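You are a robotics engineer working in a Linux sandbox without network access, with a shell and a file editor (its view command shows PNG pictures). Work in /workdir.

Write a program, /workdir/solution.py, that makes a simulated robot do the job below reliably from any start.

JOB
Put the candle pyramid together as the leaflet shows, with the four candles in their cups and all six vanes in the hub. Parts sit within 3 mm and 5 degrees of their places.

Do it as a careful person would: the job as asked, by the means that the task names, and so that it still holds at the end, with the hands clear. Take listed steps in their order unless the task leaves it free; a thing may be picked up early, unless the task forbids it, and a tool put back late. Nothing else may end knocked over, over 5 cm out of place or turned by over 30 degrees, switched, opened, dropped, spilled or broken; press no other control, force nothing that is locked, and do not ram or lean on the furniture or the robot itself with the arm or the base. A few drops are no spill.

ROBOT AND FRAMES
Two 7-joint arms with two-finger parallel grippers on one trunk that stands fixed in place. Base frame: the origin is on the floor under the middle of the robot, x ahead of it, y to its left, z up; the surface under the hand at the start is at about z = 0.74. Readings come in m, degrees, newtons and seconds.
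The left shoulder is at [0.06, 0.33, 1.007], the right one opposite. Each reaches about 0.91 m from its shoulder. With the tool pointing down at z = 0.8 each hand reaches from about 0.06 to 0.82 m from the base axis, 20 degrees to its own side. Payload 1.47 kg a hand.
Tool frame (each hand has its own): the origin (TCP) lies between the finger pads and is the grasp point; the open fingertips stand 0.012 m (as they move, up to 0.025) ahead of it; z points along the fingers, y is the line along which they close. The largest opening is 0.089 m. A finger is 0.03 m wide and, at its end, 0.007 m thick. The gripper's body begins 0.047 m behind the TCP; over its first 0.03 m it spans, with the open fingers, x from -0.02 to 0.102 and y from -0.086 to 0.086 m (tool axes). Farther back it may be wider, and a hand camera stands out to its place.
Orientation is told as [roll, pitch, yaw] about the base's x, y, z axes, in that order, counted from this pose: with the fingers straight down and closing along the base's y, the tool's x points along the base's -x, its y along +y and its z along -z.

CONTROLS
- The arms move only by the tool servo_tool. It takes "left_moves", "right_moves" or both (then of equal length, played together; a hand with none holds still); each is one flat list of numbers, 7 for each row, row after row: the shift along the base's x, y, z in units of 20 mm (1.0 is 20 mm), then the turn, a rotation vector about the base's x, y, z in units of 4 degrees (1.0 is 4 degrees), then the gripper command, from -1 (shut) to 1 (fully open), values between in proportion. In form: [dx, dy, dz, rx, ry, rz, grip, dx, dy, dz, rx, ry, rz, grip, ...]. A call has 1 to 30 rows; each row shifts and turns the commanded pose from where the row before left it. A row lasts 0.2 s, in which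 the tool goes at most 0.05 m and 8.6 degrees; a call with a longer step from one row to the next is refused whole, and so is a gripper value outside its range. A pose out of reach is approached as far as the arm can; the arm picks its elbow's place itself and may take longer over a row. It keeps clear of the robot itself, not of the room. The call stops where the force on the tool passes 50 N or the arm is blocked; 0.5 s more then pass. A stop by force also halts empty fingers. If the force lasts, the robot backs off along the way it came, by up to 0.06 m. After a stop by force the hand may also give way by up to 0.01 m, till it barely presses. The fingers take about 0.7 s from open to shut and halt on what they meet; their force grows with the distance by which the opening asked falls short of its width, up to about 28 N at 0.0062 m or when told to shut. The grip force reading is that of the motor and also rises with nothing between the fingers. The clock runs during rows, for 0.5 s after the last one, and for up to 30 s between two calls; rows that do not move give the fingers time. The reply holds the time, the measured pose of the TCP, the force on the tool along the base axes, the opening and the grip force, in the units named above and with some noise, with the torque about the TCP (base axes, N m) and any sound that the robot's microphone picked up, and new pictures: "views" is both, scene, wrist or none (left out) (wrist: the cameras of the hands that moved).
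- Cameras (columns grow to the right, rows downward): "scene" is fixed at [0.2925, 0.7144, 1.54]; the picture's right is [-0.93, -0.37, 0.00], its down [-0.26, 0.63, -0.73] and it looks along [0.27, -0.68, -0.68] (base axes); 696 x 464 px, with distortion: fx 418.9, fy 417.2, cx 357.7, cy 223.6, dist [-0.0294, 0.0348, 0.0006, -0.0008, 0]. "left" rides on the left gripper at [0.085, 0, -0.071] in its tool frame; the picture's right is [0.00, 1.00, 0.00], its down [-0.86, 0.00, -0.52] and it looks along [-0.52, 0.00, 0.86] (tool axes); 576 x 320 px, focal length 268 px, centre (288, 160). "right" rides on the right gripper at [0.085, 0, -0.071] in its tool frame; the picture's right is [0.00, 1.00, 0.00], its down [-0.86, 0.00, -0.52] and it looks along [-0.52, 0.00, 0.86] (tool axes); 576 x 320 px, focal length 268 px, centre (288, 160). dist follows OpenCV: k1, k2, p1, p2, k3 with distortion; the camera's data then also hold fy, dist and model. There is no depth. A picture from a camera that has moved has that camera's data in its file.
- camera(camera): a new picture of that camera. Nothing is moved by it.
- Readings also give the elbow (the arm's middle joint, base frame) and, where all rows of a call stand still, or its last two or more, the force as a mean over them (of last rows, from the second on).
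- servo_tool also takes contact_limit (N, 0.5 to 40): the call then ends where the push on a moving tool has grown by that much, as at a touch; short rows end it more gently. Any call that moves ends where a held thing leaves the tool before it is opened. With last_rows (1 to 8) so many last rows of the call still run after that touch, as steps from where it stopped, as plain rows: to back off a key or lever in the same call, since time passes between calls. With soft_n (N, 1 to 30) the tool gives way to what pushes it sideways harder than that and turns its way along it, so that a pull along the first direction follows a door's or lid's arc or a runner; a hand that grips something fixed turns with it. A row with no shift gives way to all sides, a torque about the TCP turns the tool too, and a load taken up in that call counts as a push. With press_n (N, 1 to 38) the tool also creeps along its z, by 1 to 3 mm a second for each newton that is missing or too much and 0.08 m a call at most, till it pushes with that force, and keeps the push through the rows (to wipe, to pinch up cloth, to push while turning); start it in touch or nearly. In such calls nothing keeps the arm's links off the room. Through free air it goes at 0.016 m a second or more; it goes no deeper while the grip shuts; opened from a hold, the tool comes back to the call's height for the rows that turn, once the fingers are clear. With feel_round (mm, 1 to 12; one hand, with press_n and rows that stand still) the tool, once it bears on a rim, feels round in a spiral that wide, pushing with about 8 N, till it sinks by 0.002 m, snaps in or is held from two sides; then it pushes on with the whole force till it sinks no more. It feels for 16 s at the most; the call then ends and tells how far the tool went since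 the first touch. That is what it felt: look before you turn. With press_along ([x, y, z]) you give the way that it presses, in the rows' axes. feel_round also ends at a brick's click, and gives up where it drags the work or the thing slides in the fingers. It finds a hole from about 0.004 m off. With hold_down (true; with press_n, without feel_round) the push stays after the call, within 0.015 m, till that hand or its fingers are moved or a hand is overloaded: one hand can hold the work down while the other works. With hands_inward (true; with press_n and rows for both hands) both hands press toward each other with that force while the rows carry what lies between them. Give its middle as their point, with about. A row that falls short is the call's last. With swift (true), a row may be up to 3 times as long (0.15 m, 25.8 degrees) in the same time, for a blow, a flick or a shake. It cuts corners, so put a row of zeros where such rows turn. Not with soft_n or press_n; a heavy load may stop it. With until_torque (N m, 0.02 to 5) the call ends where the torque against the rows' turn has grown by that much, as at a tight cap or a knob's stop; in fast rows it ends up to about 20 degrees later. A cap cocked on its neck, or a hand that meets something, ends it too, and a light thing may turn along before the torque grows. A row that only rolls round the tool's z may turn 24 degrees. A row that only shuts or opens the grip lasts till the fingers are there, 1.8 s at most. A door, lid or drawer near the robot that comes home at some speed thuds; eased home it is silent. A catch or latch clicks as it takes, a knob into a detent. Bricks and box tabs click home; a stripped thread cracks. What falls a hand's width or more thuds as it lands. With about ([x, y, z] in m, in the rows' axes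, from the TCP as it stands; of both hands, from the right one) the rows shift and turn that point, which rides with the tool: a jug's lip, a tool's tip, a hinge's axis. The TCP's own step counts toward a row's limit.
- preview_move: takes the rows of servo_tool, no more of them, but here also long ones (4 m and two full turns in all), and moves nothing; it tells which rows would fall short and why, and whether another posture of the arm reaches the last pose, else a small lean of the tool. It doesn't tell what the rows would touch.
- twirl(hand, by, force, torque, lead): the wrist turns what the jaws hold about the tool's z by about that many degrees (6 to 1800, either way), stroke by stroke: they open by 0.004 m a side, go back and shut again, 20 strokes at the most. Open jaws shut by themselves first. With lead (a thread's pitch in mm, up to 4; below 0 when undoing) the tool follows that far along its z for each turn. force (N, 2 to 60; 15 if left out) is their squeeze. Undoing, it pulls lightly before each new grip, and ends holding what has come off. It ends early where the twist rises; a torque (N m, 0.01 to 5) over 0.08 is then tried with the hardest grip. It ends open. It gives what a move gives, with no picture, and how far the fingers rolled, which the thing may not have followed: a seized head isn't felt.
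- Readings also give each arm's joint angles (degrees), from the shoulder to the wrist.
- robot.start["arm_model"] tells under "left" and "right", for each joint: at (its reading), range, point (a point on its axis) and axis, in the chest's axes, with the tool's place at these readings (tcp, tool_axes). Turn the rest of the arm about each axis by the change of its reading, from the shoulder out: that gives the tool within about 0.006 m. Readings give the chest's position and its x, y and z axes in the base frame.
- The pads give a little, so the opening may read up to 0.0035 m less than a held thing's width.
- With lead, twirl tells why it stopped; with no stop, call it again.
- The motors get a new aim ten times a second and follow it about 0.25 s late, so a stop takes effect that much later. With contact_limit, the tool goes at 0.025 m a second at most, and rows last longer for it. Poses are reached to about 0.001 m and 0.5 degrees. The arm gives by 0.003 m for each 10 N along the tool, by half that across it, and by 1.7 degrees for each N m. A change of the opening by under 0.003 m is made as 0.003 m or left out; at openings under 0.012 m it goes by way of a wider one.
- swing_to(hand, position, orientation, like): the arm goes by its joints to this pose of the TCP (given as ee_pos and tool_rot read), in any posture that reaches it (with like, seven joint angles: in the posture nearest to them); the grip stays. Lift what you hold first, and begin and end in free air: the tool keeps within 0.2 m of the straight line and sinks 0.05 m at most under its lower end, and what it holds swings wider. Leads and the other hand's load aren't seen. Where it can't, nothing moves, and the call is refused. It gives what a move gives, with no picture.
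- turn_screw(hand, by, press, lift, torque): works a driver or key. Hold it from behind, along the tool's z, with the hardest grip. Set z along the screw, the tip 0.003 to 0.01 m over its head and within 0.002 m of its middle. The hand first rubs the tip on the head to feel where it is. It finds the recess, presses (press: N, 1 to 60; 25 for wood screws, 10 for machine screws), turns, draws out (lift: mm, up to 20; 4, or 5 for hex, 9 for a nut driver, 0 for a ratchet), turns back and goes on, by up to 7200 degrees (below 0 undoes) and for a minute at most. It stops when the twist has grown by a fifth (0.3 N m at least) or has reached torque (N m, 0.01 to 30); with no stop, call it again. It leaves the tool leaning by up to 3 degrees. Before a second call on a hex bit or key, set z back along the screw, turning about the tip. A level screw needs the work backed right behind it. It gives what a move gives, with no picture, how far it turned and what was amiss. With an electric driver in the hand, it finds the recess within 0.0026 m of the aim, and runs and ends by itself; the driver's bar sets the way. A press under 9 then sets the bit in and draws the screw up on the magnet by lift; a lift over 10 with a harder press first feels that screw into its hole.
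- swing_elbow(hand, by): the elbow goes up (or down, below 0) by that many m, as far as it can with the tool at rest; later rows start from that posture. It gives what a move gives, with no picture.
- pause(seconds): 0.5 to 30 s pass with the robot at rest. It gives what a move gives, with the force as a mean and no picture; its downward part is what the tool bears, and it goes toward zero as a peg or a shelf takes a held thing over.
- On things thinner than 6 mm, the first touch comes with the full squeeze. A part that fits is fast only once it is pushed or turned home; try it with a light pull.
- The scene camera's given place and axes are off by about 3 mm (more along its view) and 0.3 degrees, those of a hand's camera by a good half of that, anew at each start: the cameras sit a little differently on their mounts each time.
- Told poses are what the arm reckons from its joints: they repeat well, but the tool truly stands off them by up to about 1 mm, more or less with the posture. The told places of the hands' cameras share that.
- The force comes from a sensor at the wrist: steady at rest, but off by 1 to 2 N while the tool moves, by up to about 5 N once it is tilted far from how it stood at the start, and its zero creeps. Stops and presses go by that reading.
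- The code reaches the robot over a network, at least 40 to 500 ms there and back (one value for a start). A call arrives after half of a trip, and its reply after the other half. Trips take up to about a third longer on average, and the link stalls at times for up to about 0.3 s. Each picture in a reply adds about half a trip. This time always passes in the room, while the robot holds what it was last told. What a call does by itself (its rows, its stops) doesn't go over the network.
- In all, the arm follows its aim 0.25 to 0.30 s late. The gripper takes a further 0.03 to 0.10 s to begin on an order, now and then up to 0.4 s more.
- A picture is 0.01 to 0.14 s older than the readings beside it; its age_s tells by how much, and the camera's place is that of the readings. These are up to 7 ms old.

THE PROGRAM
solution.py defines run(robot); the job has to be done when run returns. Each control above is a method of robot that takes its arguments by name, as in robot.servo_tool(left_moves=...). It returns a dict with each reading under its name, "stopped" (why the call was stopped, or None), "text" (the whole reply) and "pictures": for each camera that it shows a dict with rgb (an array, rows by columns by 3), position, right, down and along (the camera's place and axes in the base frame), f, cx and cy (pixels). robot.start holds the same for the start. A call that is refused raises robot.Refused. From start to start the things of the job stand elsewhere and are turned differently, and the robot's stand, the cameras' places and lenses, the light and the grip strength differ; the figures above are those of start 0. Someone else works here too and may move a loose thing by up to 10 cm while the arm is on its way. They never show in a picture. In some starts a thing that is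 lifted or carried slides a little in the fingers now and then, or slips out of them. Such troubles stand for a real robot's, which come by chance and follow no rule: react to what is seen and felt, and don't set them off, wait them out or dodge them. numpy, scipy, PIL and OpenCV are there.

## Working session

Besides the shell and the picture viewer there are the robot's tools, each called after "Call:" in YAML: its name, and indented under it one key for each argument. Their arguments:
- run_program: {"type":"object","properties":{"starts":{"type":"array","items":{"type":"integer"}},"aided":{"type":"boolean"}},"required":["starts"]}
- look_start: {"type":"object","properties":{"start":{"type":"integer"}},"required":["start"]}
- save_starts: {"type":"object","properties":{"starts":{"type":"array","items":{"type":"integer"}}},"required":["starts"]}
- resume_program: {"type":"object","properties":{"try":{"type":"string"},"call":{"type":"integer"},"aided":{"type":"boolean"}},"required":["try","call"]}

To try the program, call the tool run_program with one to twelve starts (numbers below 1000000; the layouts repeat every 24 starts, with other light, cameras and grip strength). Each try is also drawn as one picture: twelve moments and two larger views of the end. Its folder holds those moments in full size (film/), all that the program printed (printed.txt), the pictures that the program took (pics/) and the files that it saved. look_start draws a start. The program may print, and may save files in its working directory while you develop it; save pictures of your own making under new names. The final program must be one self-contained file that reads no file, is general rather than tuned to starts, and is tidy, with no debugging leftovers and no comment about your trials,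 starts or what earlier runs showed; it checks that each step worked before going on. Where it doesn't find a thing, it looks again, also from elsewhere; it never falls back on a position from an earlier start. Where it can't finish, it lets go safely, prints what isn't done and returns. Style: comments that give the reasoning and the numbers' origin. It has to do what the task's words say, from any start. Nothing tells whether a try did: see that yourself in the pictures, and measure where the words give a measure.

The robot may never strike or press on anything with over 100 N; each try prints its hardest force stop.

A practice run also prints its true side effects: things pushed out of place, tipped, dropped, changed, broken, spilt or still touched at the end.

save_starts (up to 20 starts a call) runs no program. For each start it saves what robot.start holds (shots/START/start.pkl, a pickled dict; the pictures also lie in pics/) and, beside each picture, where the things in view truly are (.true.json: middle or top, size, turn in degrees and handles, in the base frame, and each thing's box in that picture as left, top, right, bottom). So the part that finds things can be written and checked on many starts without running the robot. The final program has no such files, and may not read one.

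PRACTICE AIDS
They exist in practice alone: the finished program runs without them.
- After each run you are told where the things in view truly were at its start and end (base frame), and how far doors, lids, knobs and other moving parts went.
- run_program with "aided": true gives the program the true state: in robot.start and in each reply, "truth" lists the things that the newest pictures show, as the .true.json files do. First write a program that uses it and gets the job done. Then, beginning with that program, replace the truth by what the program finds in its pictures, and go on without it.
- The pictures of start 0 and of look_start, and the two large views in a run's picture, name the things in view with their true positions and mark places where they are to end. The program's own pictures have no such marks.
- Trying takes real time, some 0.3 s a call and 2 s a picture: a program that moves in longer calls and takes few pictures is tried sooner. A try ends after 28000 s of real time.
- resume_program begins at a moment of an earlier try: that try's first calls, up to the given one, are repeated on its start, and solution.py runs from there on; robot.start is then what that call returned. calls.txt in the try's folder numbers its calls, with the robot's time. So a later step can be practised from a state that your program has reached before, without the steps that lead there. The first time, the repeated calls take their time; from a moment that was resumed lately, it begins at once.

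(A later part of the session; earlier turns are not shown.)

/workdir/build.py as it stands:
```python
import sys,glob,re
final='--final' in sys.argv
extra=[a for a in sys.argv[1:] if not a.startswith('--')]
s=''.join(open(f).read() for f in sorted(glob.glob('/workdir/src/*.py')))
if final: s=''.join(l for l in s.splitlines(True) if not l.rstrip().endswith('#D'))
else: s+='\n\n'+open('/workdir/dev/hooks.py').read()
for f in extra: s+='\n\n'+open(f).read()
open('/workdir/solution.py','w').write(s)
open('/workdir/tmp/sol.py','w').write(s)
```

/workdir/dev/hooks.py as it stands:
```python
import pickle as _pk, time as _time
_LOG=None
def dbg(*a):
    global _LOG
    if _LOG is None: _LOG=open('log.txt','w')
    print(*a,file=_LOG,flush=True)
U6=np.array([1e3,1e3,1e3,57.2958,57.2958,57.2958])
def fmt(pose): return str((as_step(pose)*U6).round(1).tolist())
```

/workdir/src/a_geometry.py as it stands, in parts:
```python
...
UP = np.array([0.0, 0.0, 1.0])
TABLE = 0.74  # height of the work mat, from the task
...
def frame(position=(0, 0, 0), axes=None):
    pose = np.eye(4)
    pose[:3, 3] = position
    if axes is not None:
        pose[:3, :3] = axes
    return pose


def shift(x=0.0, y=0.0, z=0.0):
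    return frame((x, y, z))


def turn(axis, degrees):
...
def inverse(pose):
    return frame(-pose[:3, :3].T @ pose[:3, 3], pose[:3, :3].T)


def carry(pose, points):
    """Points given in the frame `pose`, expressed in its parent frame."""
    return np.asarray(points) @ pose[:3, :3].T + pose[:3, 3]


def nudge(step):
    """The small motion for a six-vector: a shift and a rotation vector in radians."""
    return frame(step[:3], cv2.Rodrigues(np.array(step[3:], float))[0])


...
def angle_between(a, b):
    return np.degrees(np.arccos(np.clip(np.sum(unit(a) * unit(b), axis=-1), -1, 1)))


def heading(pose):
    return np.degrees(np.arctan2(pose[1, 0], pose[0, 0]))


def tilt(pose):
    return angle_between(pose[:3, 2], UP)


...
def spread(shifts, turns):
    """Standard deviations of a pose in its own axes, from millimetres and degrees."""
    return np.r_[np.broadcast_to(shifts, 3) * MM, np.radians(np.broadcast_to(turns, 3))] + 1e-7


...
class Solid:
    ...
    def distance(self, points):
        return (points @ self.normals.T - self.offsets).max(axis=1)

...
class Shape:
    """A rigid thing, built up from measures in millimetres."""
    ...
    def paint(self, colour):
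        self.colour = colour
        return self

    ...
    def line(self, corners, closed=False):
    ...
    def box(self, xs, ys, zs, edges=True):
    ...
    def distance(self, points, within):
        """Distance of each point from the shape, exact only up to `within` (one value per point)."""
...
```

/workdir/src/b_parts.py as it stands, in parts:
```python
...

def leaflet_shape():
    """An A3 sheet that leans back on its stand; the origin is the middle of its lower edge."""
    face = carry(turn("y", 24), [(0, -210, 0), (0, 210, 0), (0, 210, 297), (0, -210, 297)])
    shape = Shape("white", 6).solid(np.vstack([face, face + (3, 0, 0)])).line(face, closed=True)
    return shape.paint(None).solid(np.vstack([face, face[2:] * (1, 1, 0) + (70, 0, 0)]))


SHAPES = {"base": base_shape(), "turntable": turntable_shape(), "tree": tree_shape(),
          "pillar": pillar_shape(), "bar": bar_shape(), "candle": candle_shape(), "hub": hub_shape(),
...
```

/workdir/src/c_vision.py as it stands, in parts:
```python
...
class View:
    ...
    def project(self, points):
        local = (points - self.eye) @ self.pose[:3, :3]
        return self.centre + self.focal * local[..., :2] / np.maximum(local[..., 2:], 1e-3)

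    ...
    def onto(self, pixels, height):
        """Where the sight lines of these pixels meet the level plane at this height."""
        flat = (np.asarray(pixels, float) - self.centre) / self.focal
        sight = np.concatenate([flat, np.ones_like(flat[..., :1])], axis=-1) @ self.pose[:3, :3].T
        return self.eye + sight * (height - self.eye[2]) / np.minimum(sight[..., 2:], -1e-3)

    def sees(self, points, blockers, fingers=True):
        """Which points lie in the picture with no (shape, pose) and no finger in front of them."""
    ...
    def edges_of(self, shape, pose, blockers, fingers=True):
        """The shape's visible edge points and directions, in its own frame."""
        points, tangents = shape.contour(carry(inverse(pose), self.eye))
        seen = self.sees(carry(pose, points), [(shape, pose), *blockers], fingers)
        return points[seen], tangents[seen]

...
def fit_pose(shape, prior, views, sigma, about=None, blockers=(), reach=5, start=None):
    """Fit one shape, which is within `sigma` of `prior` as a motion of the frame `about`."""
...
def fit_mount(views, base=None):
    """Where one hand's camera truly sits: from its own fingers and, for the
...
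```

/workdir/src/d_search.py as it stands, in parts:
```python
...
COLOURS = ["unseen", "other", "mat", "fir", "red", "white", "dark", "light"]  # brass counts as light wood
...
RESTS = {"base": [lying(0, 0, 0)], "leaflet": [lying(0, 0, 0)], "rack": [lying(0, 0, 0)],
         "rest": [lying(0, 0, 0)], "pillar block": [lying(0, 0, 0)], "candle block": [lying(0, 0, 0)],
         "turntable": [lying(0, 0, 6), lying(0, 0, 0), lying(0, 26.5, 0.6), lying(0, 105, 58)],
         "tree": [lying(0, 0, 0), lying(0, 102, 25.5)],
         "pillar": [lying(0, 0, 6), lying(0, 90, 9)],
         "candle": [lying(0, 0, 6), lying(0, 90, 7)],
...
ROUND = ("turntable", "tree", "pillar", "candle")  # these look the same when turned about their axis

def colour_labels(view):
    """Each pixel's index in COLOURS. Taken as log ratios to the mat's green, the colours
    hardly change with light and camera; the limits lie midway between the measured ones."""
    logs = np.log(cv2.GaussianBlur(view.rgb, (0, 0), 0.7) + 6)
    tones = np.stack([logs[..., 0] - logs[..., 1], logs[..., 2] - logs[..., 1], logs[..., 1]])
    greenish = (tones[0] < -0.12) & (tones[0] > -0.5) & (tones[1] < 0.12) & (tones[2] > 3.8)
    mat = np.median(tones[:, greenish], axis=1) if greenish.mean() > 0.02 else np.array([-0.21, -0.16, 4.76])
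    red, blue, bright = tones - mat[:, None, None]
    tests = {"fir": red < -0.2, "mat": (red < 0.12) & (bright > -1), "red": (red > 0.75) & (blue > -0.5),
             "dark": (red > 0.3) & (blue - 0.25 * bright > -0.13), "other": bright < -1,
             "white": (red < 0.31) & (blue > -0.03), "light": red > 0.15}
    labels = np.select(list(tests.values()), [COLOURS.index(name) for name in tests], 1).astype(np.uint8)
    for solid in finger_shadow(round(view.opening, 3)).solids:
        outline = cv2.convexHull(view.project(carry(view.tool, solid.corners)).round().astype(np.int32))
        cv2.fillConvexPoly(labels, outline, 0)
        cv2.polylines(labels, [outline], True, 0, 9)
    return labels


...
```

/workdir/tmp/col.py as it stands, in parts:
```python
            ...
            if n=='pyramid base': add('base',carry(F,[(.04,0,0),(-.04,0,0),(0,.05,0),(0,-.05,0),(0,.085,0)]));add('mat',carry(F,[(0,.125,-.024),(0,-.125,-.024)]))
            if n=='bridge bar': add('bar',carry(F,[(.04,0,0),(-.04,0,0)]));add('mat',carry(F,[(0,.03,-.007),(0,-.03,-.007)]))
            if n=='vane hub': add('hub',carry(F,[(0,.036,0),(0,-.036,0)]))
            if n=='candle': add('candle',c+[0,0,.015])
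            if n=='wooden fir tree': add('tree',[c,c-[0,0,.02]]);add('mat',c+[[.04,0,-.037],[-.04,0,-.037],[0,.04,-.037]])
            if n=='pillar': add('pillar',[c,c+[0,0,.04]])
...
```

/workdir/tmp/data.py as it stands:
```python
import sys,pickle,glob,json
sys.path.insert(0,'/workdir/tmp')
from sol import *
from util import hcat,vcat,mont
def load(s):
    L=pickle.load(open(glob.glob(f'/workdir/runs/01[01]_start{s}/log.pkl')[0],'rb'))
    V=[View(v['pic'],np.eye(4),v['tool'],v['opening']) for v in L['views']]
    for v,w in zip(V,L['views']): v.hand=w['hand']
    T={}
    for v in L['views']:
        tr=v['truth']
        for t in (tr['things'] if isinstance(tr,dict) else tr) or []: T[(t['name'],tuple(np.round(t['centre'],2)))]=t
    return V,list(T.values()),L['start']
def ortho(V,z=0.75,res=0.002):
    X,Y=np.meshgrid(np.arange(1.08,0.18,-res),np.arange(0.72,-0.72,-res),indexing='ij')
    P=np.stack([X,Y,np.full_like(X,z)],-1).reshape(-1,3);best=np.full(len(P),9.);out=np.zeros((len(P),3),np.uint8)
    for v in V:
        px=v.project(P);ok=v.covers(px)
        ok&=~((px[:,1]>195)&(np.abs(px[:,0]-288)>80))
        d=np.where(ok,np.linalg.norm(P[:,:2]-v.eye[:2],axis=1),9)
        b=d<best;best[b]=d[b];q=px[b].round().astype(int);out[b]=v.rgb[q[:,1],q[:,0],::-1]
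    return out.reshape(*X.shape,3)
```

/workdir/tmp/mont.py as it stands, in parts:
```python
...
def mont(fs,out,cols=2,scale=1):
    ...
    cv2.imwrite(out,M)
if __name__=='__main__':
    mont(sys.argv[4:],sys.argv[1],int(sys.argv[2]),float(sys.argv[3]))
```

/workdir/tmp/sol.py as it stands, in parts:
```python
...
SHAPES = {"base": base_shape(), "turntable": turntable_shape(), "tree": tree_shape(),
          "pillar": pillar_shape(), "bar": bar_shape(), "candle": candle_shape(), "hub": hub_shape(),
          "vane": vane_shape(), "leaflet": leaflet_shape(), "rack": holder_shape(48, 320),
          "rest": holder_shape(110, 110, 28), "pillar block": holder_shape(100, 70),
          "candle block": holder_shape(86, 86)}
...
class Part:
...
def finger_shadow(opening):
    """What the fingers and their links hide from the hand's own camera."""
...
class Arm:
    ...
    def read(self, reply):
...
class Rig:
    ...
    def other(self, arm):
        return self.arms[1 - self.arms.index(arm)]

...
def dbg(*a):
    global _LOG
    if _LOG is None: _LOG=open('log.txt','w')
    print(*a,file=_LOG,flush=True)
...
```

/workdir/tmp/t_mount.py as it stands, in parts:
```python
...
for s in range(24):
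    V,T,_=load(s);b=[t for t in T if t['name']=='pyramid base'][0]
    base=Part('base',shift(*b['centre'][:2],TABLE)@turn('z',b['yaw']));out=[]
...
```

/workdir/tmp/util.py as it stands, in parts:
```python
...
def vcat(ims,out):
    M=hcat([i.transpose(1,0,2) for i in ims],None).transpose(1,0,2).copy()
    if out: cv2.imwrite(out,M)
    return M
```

```bash
cd /workdir && python3 - <<'EOF'
p='src/d_search.py';s=open(p).read()
a=s.index('def colour_labels')
s=s[:a]+'''def silhouette(view, shape, pose, border):
    """The pixels that a shape covers, and a border round them."""
    mask = np.zeros(view.rgb.shape[:2], np.uint8)
    for solid in shape.solids:
        corners = carry(pose, solid.corners)
        corners = corners[(corners - view.eye) @ view.pose[:3, 2] > 0.01]
        if len(corners) > 2:
            cv2.fillConvexPoly(mask, cv2.convexHull(view.project(corners).round().astype(np.int32)), 1)
    return cv2.dilate(mask, cv2.getStructuringElement(cv2.MORPH_ELLIPSE, (2 * border + 1,) * 2)) > 0


def colour_labels(view):
    """Each pixel's index in COLOURS. Taken as log ratios to the mat's green, the colours
    hardly change with light and camera; the limits lie midway between the measured ones."""
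    logs = np.log(cv2.GaussianBlur(view.rgb, (0, 0), 0.7) + 6)
    tones = np.stack([logs[..., 0] - logs[..., 1], logs[..., 2] - logs[..., 1], logs[..., 1]])
    greenish = (tones[0] < -0.12) & (tones[0] > -0.5) & (tones[1] < 0.12) & (tones[2] > 3.8)
    mat = np.median(tones[:, greenish], axis=1) if greenish.mean() > 0.02 else np.array([-0.21, -0.16, 4.76])
    red, blue, bright = tones - mat[:, None, None]
    tests = {"unseen": silhouette(view, finger_shadow(round(view.opening, 3)), view.tool, 4),
             "fir": red < -0.2, "mat": (red < 0.12) & (bright > -1), "red": (red > 0.75) & (blue > -0.5),
             "dark": (red > 0.3) & (blue - 0.25 * bright > -0.13), "other": bright < -1,
             "white": (red < 0.31) & (blue > -0.03), "light": red > 0.15}
    return np.select(list(tests.values()), [COLOURS.index(name) for name in tests], 1).astype(np.uint8)


class Votes:
    """What the pictures say about the cells over a stretch of the table."""

    def __init__(self, views, low, high, pitch):
        self.views, self.pitch, self.origin = views, pitch, np.array([*low, TABLE])
        ranges = [np.arange(a, b, pitch, dtype=np.float32) for a, b in zip(self.origin, (*high, TABLE + 0.155))]
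        self.cells = np.stack(np.meshgrid(*ranges, indexing="ij"), axis=-1)
        self.pixels = [view.project(self.cells.reshape(len(self.cells), -1, 3)).round().clip(-1, 999).astype(np.int16)
                       for view in views]
        self.labels = [colour_labels(view) for view in views]
        self.claimed = [np.zeros(labels.shape, bool) for labels in self.labels]
        self.seen = self.gather([labels > 0 for labels in self.labels])

    def gather(self, images):
        total = sum(cv2.remap(image.astype(np.float32), pixels, None, cv2.INTER_NEAREST)
                    for image, pixels in zip(images, self.pixels))
        return total.reshape(self.cells.shape[:3])

    def share(self, colour):
        """1 where all pictures agree on the colour. Another colour may be something in front,
        but bare mat behind a cell shows that it is empty. The right colour says little where
        a known thing already accounts for it."""
        worth = np.array([{colour: 1.0, "unseen": 0.0}.get(name, -1.5 if name == "mat" else -0.5) for name in COLOURS])
        votes = self.gather([np.where(claimed, np.minimum(worth[labels], 0.35), worth[labels])
                             for labels, claimed in zip(self.labels, self.claimed)])
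        return np.clip(votes / np.maximum(self.seen, 1.5), 0, 1)

    def claim(self, part):
        own = [COLOURS.index(solid.colour) for solid in part.shape.solids if solid.colour]
        for view, labels, claimed in zip(self.views, self.labels, self.claimed):
            border = int(view.focal * 0.003 / np.linalg.norm(part.middle - view.eye)) + 1
            claimed |= silhouette(view, part.shape, part.pose, border) & (np.isin(labels, own) | (part.kind == "leaflet"))

    def mat_corners(self):
        patches, _ = ndimage.label(self.share("mat")[:, :, 0] > 0.6)
        on_mat = self.cells[:, :, 0, :2][patches == np.argmax(np.bincount(patches.ravel(), minlength=2)[1:]) + 1]
        return on_mat.min(axis=0), on_mat.max(axis=0)

    def claim_beyond(self, low, high):
        """The tables next to the mat have their own colours and clutter."""
        for view, claimed in zip(self.views, self.claimed):
            ground = view.onto(np.indices(claimed.shape)[::-1].transpose(1, 2, 0), TABLE)[..., :2]
            claimed |= np.any((ground < low + 0.005) | (ground > high - 0.005), axis=-1)


@functools.lru_cache(maxsize=None)
def pattern(kind, rest_index):
    """Points that have a colour (weight above 0) or, just beside the thing, don't have it."""
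    shape, rest, random = SHAPES[kind], RESTS[kind][rest_index], np.random.default_rng(0)
    points, colours, body = [], [], []
    for solid in shape.solids:
        inside = random.uniform(solid.low, solid.high, (30000, 3))
        inside = inside[solid.distance(inside) < 0]
        inside = inside[carry(rest, inside)[:, 2] < 0.15]
        if solid.colour:
            chosen = list(inside[:24 if points else 72])  # the first solid is the main one
            points, colours = points + chosen, colours + [solid.colour] * len(chosen)
            body.append(carry(rest, inside[:4000]))
    body = np.vstack(body)
    angles = random.uniform(0, 2 * np.pi, (8, len(body)))
    beside = (body + 0.008 * np.stack([np.cos(angles), np.sin(angles), 0 * angles], axis=-1)).reshape(-1, 3)
    beside = beside[KDTree(body[:, :2]).query(beside[:, :2])[0] > 0.006]
    beside = carry(inverse(rest), random.permutation(beside)[:96])
    weights = np.r_[np.full(len(points), 1 / len(points)), np.full(len(beside), -1 / len(beside))]
    return np.vstack([points, beside]), np.array(colours + colours[:1] * len(beside)), weights


def freedom(kind):
    """How far a thing may be from a guess, as a motion about its middle in the base's
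    axes. Vanes may lean on other things and the turntable tips; the rest lie level."""
    return {"vane": spread(3, 6), "turntable": spread((4, 4, 2), 3)}.get(kind, spread((4, 4, 0.2), (0.05, 0.05, 4)))


class Search:
    """The hunt for one kind of thing in a set of votes."""

    def __init__(self, votes, kind):
        self.votes, self.kind, self.shape = votes, kind, SHAPES[kind]
        self.shares = {colour: votes.share(colour) for colour in {solid.colour for solid in self.shape.solids} - {None}}

    def scores(self, index, poses):
        """The match in colour, up to 1, of each pose."""
        points, colours, weights = pattern(self.kind, index)
        cells = (np.array([carry(pose, points) for pose in poses]) - self.votes.origin) / self.votes.pitch
        cells[..., 2] = np.maximum(cells[..., 2], 0)
        return sum(ndimage.map_coordinates(self.shares[colour], cells[:, colours == colour].transpose(2, 0, 1), order=1)
                   @ weights[colours == colour] for colour in set(colours))

    def slide(self):
        """Guesses (score, way of lying, pose), the best first: a few places for each heading."""
        found, pitch, size = [], self.votes.pitch, self.votes.seen.shape
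        for index, rest in enumerate(RESTS[self.kind]):
            points, colours, weights = pattern(self.kind, index)
            anchor = carry(rest, points[:72].mean(axis=0))
            layer = self.shares[colours[0]][:, :, round(anchor[2] / pitch)]
            spots = np.argwhere(ndimage.maximum_filter(layer, 3) > 0.55)
            spots = spots[::1 + len(spots) // 4000]
            flat = np.ravel_multi_index((*spots.T, 0), size)
            upright_round = self.kind in (*ROUND, "hub") and tilt(rest) < 1
            for angle in range(0, 60 if upright_round else 360, 6) if len(spots) else []:
                pose = turn("z", angle) @ frame(-anchor * (1, 1, 0)) @ rest
                offsets = np.round(carry(pose, points) / pitch).astype(int) @ (size[1] * size[2], size[2], 1)
                scores = sum(self.shares[colour].take(flat[:, None] + offsets[colours == colour], mode="clip")
                             @ weights[colours == colour] for colour in set(colours))
                for _ in range(3):
                    spot = spots[scores.argmax()]
                    found.append((scores.max(), index, frame(self.votes.cells[(*spot, 0)]) @ pose))
                    scores[np.linalg.norm(spots - spot, axis=1) * pitch < 0.03] = 0
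        return sorted(found, key=lambda guess: -guess[0])

    def climb(self, index, pose):
        """Improve a guess by trying small changes to it."""
        random = np.random.default_rng(0)
        for size in np.geomspace(1, 0.15, 12):
            middle = frame(carry(pose, self.shape.middle))
            steps = random.normal(size=(50, 6)) * freedom(self.kind) * size * (np.arange(50) > 0)[:, None]
            poses = [middle @ nudge(step) @ inverse(middle) @ pose for step in steps]
            pose = poses[self.scores(index, poses).argmax()]
        return pose

    def best(self, known, tries=12):
        """The best match that isn't one of the known things, and how good it is (up to 2)."""
        blockers = [(part.shape, part.pose) for part in known]
        taken = [part.middle for part in known if part.kind == self.kind]
        results, tried = [(None, 0.0)], []
        for score, index, pose in self.slide():
            if len(tried) == tries or score < 0.15 or score + 1.1 < max(quality for _, quality in results):
                break
            middle = carry(pose, self.shape.middle)
            alike = [other for other in tried if other[0] == index and np.linalg.norm(other[1] - middle) < 0.02]
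            if any(np.linalg.norm(other - middle) < 0.012 for other in taken) or len(alike) >= self.headings(index) \\
                    or any(angle_between(other[2], pose[:3, 0]) < 10 for other in alike):
                continue
            tried.append((index, middle, pose[:3, 0]))
            pose = self.climb(index, pose)
            views = sorted(self.votes.views, key=lambda view: np.linalg.norm(view.eye - middle))
            views = [view for view in views if view.sees(middle[None], [])[0]][:4]
            fit = fit_pose(self.shape, pose, views, freedom(self.kind), frame(middle), blockers, reach=4)
            if fit.count > 30 and all(np.linalg.norm(other - carry(fit.pose, self.shape.middle)) > 0.012 for other in taken):
                results.append((Part(self.kind, fit.pose), self.scores(index, [fit.pose])[0] + fit.support))
                dbg("      try", self.kind, index, "%.2f %.2f %.2f" % (score, results[-1][1] - fit.support, fit.support), middle.round(3), round(heading(fit.pose)), round(tilt(fit.pose)))  #D
        return max(results, key=lambda result: result[1])

    def headings(self, index):
        """How many headings are worth a try at one place: colours don't show the hub's slots."""
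        upright = tilt(RESTS[self.kind][index]) < 1
        return 4 if self.kind == "hub" else 1 if upright and self.kind in ROUND else 2
'''
open(p,'w').write(s)
EOF
python3 build.py && cat > tmp/t_find.py <<'EOF'
from data import *
import time,sol
NAME={'pyramid base':'base','turntable':'turntable','wooden fir tree':'tree','pillar':'pillar','bridge bar':'bar','candle':'candle','vane hub':'hub','vane':'vane'}
def draw(view,parts,s=1):
    im=cv2.resize(view.rgb[...,::-1].astype(np.uint8),None,fx=s,fy=s,interpolation=cv2.INTER_CUBIC)
    for p in parts:
        px=view.project(carry(p.pose,view.edges_of(p.shape,p.pose,[])[0]))
        for u,v in (px+.5)*s-.5: im[int(round(v)),int(round(u))]=(255,255,0)
    return im
def calibrated(s):
    V,T,st=load(s);b=[t for t in T if t['name']=='pyramid base'][0]
    base=Part('base',shift(*b['centre'][:2],TABLE)@turn('z',b['yaw']))
    for h in ('right','left'):
        W=[v for v in V if v.hand==h];fit_mount(W);fit_mount(W,base)
    return V,T,st
if __name__=='__main__':
  for s in map(int,sys.argv[1:]):
    V,T,_=calibrated(s);t0=time.time()
    votes=Votes(V,(0.2,-0.8),(1.05,0.8),0.004);votes.claim_beyond(*votes.mat_corners())
    parts=[];out=[]
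    for kind,n in [('leaflet',1),('base',1),('hub',1),('turntable',1),('tree',1),('bar',1),('candle',4),('rack',1),('rest',1),('candle block',1),('pillar block',1),('pillar',2),('vane',6)]:
        for i in range(n+(len(sys.argv)==2)):
            p,q=Search(votes,kind).best(parts)
            if p is None: out.append(kind+' none');break
            tr=[t for t in T if NAME.get(t['name'])==kind]
            d=min([(np.linalg.norm(p.middle-t['centre']),t) for t in tr],key=lambda x:x[0]) if tr else None
            out.append(('' if i<n else 'X ')+kind+' %.2f '%q+(str(p.middle.round(3))+'h%.0f t%.0f'%(heading(p.pose),tilt(p.pose)) if d is None or d[0]>.02 else 'e%.0f dy%.0f dt%.0f'%(d[0]*1000,(heading(p.pose)-d[1]['yaw']+180)%360-180,tilt(p.pose)-d[1]['tilt'])))
            if i<n: parts.append(p);votes.claim(p)
    print(s,'%.0fs'%(time.time()-t0),'; '.join(out))
    mont([draw(V[i],parts,1) for i in (1,2,8,9)],'m1.png',2,1)
EOF
cd tmp && python3 t_find.py 13
```

```text
13 34s leaflet 0.48 [0.878 0.165 0.875]h-59 t0; X leaflet 0.44 [0.828 0.341 0.876]h-85 t0; base 1.30 e2 dy0 dt0; X base 0.55 [0.801 0.295 0.764]h38 t0; hub 1.74 e1 dy120 dt0; X hub 0.61 [ 0.617 -0.324  0.766]h38 t0; turntable 1.69 e3 dy147 dt0; X turntable 0.84 [0.747 0.385 0.774]h-6 t104; tree 1.29 e1 dy-111 dt0; tree none; bar 1.73 e2 dy0 dt0; X bar 0.37 [0.84  0.339 0.752]h74 t90; candle 1.50 e3 dy117 dt0; candle 1.50 e3 dy97 dt0; candle 1.44 e3 dy115 dt0; candle 1.43 e3 dy92 dt0; X candle 0.54 [ 0.49  -0.294  0.783]h-12 t0; rack 1.21 [0.726 0.288 0.75 ]h-0 t0; X rack 0.58 [ 0.611 -0.338  0.75 ]h-99 t0; rest 1.74 [ 0.73  -0.2    0.754]h-0 t0; X rest 0.88 [ 0.72  -0.377  0.754]h-100 t0; candle block 1.42 [ 0.613 -0.318  0.75 ]h0 t0; X candle block 1.13 [ 0.721 -0.39   0.75 ]h-99 t0; pillar block 1.68 [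 0.73  -0.384  0.751]h80 t0; X pillar block 0.69 [0.785 0.346 0.751]h90 t0; pillar 0.99 [0.827 0.533 0.749]h-64 t90; pillar 0.87 [0.676 0.477 0.75 ]h121 t90; X pillar 0.83 [0.756 0.368 0.749]h6 t90; vane 1.56 [ 0.887 -0.088  0.749]h-51 t78; vane 0.85 [0.811 0.356 0.754]h-118 t44; vane 0.81 [0.752 0.391 0.742]h-90 t86; vane 1.28 e3 dy-0 dt-2; vane 0.76 e13 dy174 dt45; vane 1.20 e3 dy0 dt0; X vane 0.69 e9 dy-159 dt39
```

View /workdir/tmp/m1.png

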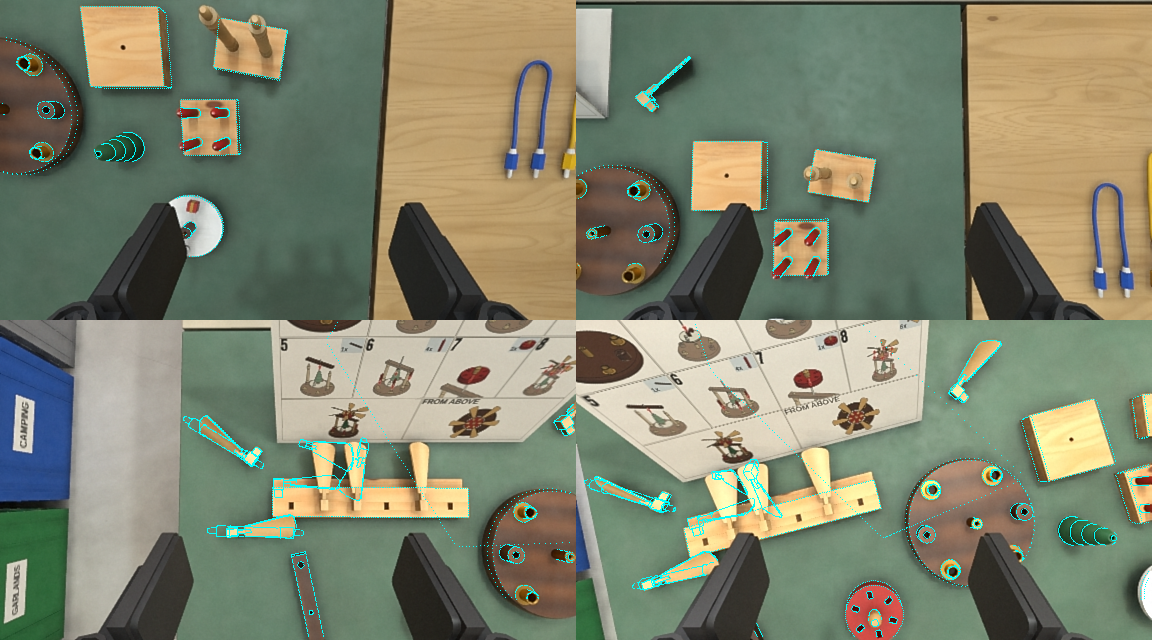

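```bash
cd /workdir && python3 - <<'EOF'
p='src/b_parts.py';s=open(p).read()
a=s.index('def leaflet_shape');b=s.index('SHAPES =')
s=s[:a]+'''def leaflet_shape():
    """An A3 sheet that leans back on a white stand; the origin is the middle of its lower edge."""
    face = carry(turn("y", 24), [(0, -210, 0), (0, 210, 0), (0, 210, 297), (0, -210, 297)])
    shape = Shape("white", 4).box((0, 190), (-210, 210), (0, 1), edges=False).line(face, closed=True)
    return shape.paint(None).solid(np.vstack([face, face[2:] * (1, 1, 0) + (70, 0, 0)]))


'''+s[b:]
open(p,'w').write(s)
EOF
python3 build.py; cd tmp; python3 - <<'EOF'
from t_find import *
for s in (13,):
    V,T,_=calibrated(s)
    votes=Votes(V,(0.2,-0.8),(1.05,0.8),0.004);votes.claim_beyond(*votes.mat_corners())
    parts=[]
    for k in ['leaflet','rack','pillar block','rest','candle block']:
        p,q=Search(votes,k).best(parts);print(k,q,p.pose[:3,3],heading(p.pose));parts.append(p)
        if k=='leaflet': votes.claim(p)
    for rnd in range(2):
      for t in T:
        k=NAME[t['name']]
        if k=='pillar' or (k=='vane' and t['tilt']==3):
            S=Search(votes,k);r=RESTS[k][0];pose=frame(np.array(t['centre'])*(1,1,0)+(0,0,TABLE))@frame(-carry(r,S.shape.middle)*(1,1,0))@r
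            pose=S.climb(0,pose);mid=carry(pose,S.shape.middle)
            views=sorted(V,key=lambda view: np.linalg.norm(view.eye-mid));views=[v for v in views if v.sees(mid[None],[])[0]]
            f=fit_pose(S.shape,pose,views[:4],freedom(k),frame(mid),[(p.shape,p.pose) for p in parts],reach=4)
            pts,c,w=pattern(k,0);sh=ndimage.map_coordinates(S.shares['light'],((carry(f.pose,pts)-votes.origin)/votes.pitch).T,order=1)
            print(k,len(views),'in %.2f out %.2f'%(sh[w>0].mean(),sh[w<0].mean()),'sup %.2f'%f.support,((carry(f.pose,S.shape.middle)-t['centre'])*1000).round(),tilt(f.pose).round())
      for p in parts: votes.claim(p)
    mont([draw(V[i],parts,1) for i in (8,9)],'m1.png',2,1)
EOF
```

```text
leaflet 0.8434739765475063 [0.83513366 0.13309402 0.73957061] -0.08122959050139607
rack 1.2487379796039024 [0.72557249 0.28804474 0.7403086 ] -0.3723729130940161
pillar block 1.6791584979437175 [ 0.72962728 -0.3840193   0.7407477 ] 80.3183862320111
rest 1.7430755260498296 [ 0.72993651 -0.2004729   0.7404327 ] -0.005181580895962857
candle block 1.4397092362388424 [ 0.71938395 -0.18890072  0.73952929] -179.85822820076288
pillar 4 in 1.00 out 0.63 sup 0.80 [-1. -0.  0.] 0.0
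pillar 4 in 0.81 out 0.42 sup 0.33 [ -0. -17.   0.] 0.0
vane 4 in 0.69 out 0.33 sup 0.36 [-26.   6.  -7.] 19.0
vane 5 in 0.73 out 0.35 sup 0.30 [-26.   9.   2.] 25.0
vane 5 in 0.68 out 0.33 sup 0.35 [-27.  -3.  -6.] 9.0
pillar 4 in 0.50 out 0.23 sup 0.80 [-1. -0.  0.] 0.0
pillar 4 in 0.50 out 0.28 sup 0.73 [ 0. -0.  1.] 0.0
vane 4 in 0.55 out 0.27 sup 0.42 [-8.  3. -4.] 21.0
vane 5 in 0.59 out 0.25 sup 0.45 [-10.   2.  -1.] 7.0
vane 5 in 0.59 out 0.25 sup 0.52 [-10.   2.  -0.] 5.0
```

```bash
cd /workdir/tmp; python3 - <<'EOF'
from t_find import *
ims=[]
for s in (13,1,21):
    V,T,_=calibrated(s)
    votes=Votes(V,(0.2,-0.8),(1.05,0.8),0.004);votes.claim_beyond(*votes.mat_corners())
    a=votes.share('white')[::-1,::-1,0];b=votes.share('mat')[::-1,::-1,0];c=votes.share('light')[::-1,::-1,6]
    ims.append(cv2.resize((np.dstack([a,b,c])*255).astype(np.uint8),None,fx=2,fy=2)[:260])
vcat(ims,'m1.png')
EOF
```

```text
(no output)
```

View /workdir/tmp/m1.png

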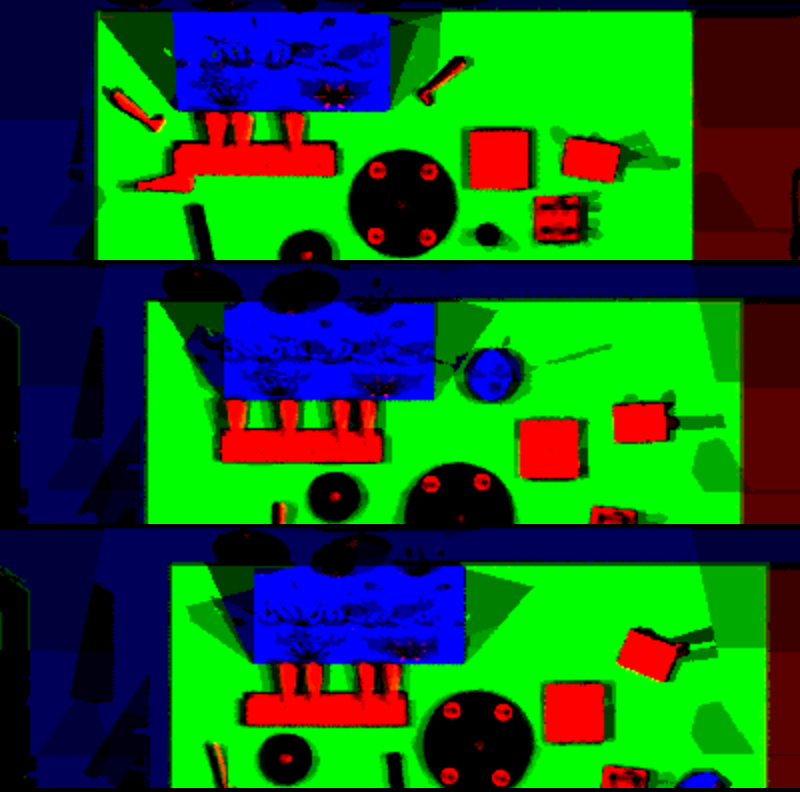

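```bash
cd /workdir/tmp; python3 - <<'EOF'
from t_find import *
ims=[]
for s in (0,13):
    V,T,st=calibrated(s)
    votes=Votes(V,(0.2,-0.8),(1.05,0.8),0.004);votes.claim_beyond(*votes.mat_corners())
    S=Search(votes,'leaflet');g=S.slide();pose=S.climb(0,g[0][2]);print(g[0][0],pose[:3,3],heading(pose))
    p=st['pictures']['scene'];R=np.array([p['right'],p['down'],p['along']]);K=np.array([[p['f'],0,p['cx']],[0,p.get('fy',p['f']),p['cy']],[0,0,1]])
    P=carry(pose,np.vstack([S.shape.points,S.shape.corners]));px=cv2.projectPoints((P-p['position'])@R.T,np.zeros(3),np.zeros(3),K,np.array(p.get('dist',[0]*5),float))[0][:,0]
    im=p['rgb'][...,::-1].copy()
    for u,v in px: cv2.circle(im,(int(u),int(v)),0,(255,0,255),-1)
    ims+=[im,draw(V[9],[Part('leaflet',pose)])]
mont(ims,'m1.png',2,1)
EOF
```

```text
0.5292534721860045 [0.96808531 0.1045195  0.73959328] 174.151936718565
0.4646701389509774 [1.00742774 0.19939953 0.73998066] 167.87920130061917
```

View /workdir/tmp/m1.png

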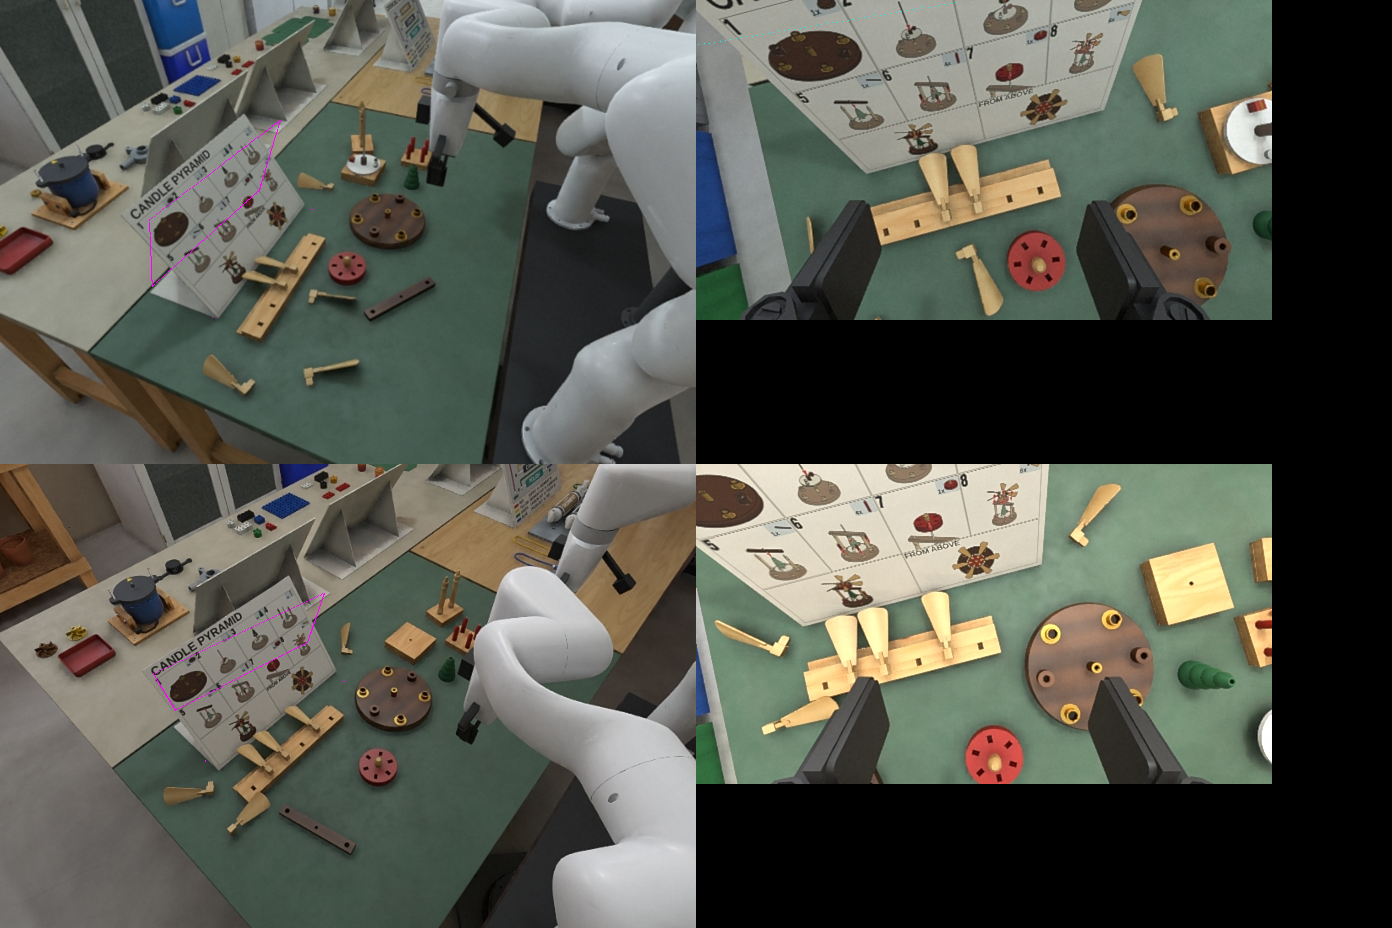

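```bash
cd /workdir/tmp; python3 - <<'EOF'
from t_find import *
V,T,st=calibrated(0)
p=st['pictures']['scene'];R=np.array([p['right'],p['down'],p['along']]);K=np.array([[p['f'],0,p['cx']],[0,p.get('fy',p['f']),p['cy']],[0,0,1]])
def ray(u,v): x=cv2.undistortPoints(np.array([[[u,v]]],float),K,np.array(p['dist'],float))[0,0];return np.r_[x,1]@R
e=np.array(p['position'])
for b,t in [((220,318),(121,213)),((303,203),(247,114))]:
    r=ray(*b);B=e+r*(.741-e[2])/r[2];r=ray(*t);Tt=e+r*(B[1]-e[1])/r[1];print(B,Tt,np.linalg.norm(Tt-B),angle_between(Tt-B,UP))
for s in range(0,24,3):
    V,T,st=calibrated(s)
    votes=Votes(V,(0.2,-0.8),(1.05,0.8),0.004);lo,hi=votes.mat_corners();votes.claim_beyond(lo,hi)
    m=ndimage.binary_opening(ndimage.binary_closing(votes.share('white')[:,:,0]>0.5,iterations=2),np.ones((9,9)))
    l,_=ndimage.label(m);P=votes.cells[:,:,0,:2][l==np.argmax(np.bincount(l.ravel())[1:])+1]
    print(s,lo,hi,cv2.minAreaRect(P*1000))
EOF
```

```text
[0.78226812 0.3284634  0.741     ] [0.9385758  0.3284634  1.00704114] 0.30856114006008567 30.435598656435687
[ 0.79414033 -0.09964951  0.741     ] [ 0.93247348 -0.09964951  1.00364161] 0.29684453293445784 27.775744006403382
0 [ 0.2       -0.6879998] [0.97999865 0.5080027 ] ((873.9988403320312, 132.0018310546875), (416.0007629394531, 187.9996337890625), 90.0)
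3 [ 0.2       -0.6399997] [0.97999865 0.5560028 ] ((875.9989013671875, 180.001953125), (416.00079345703125, 191.99969482421875), 90.0)
6 [ 0.23199995 -0.5919996 ] [1.0279986  0.60800284] ((925.998779296875, 234.00204467773438), (428.00079345703125, 187.99972534179688), 90.0)
9 [ 0.23199995 -0.5879996 ] [1.0319986  0.60800284] ((927.998779296875, 234.00204467773438), (428.00079345703125, 191.99966430664062), 90.0)
12 [ 0.2       -0.5879996] [0.97999865 0.60800284] ((875.9989013671875, 236.00209045410156), (424.0008544921875, 191.99969482421875), 90.0)
15 [ 0.23199995 -0.5879996 ] [1.0319986  0.60800284] ((929.998779296875, 218.00204467773438), (420.0008544921875, 187.99966430664062), 90.0)
18 [ 0.2       -0.5919996] [0.97999865 0.60800284] ((879.9988403320312, 264.002197265625), (328.000732421875, 183.999755859375), 90.0)
21 [ 0.2       -0.7399999] [0.97999865 0.4600026 ] ((875.9989013671875, 80.00174713134766), (416.00079345703125, 191.99966430664062), 90.0)
```

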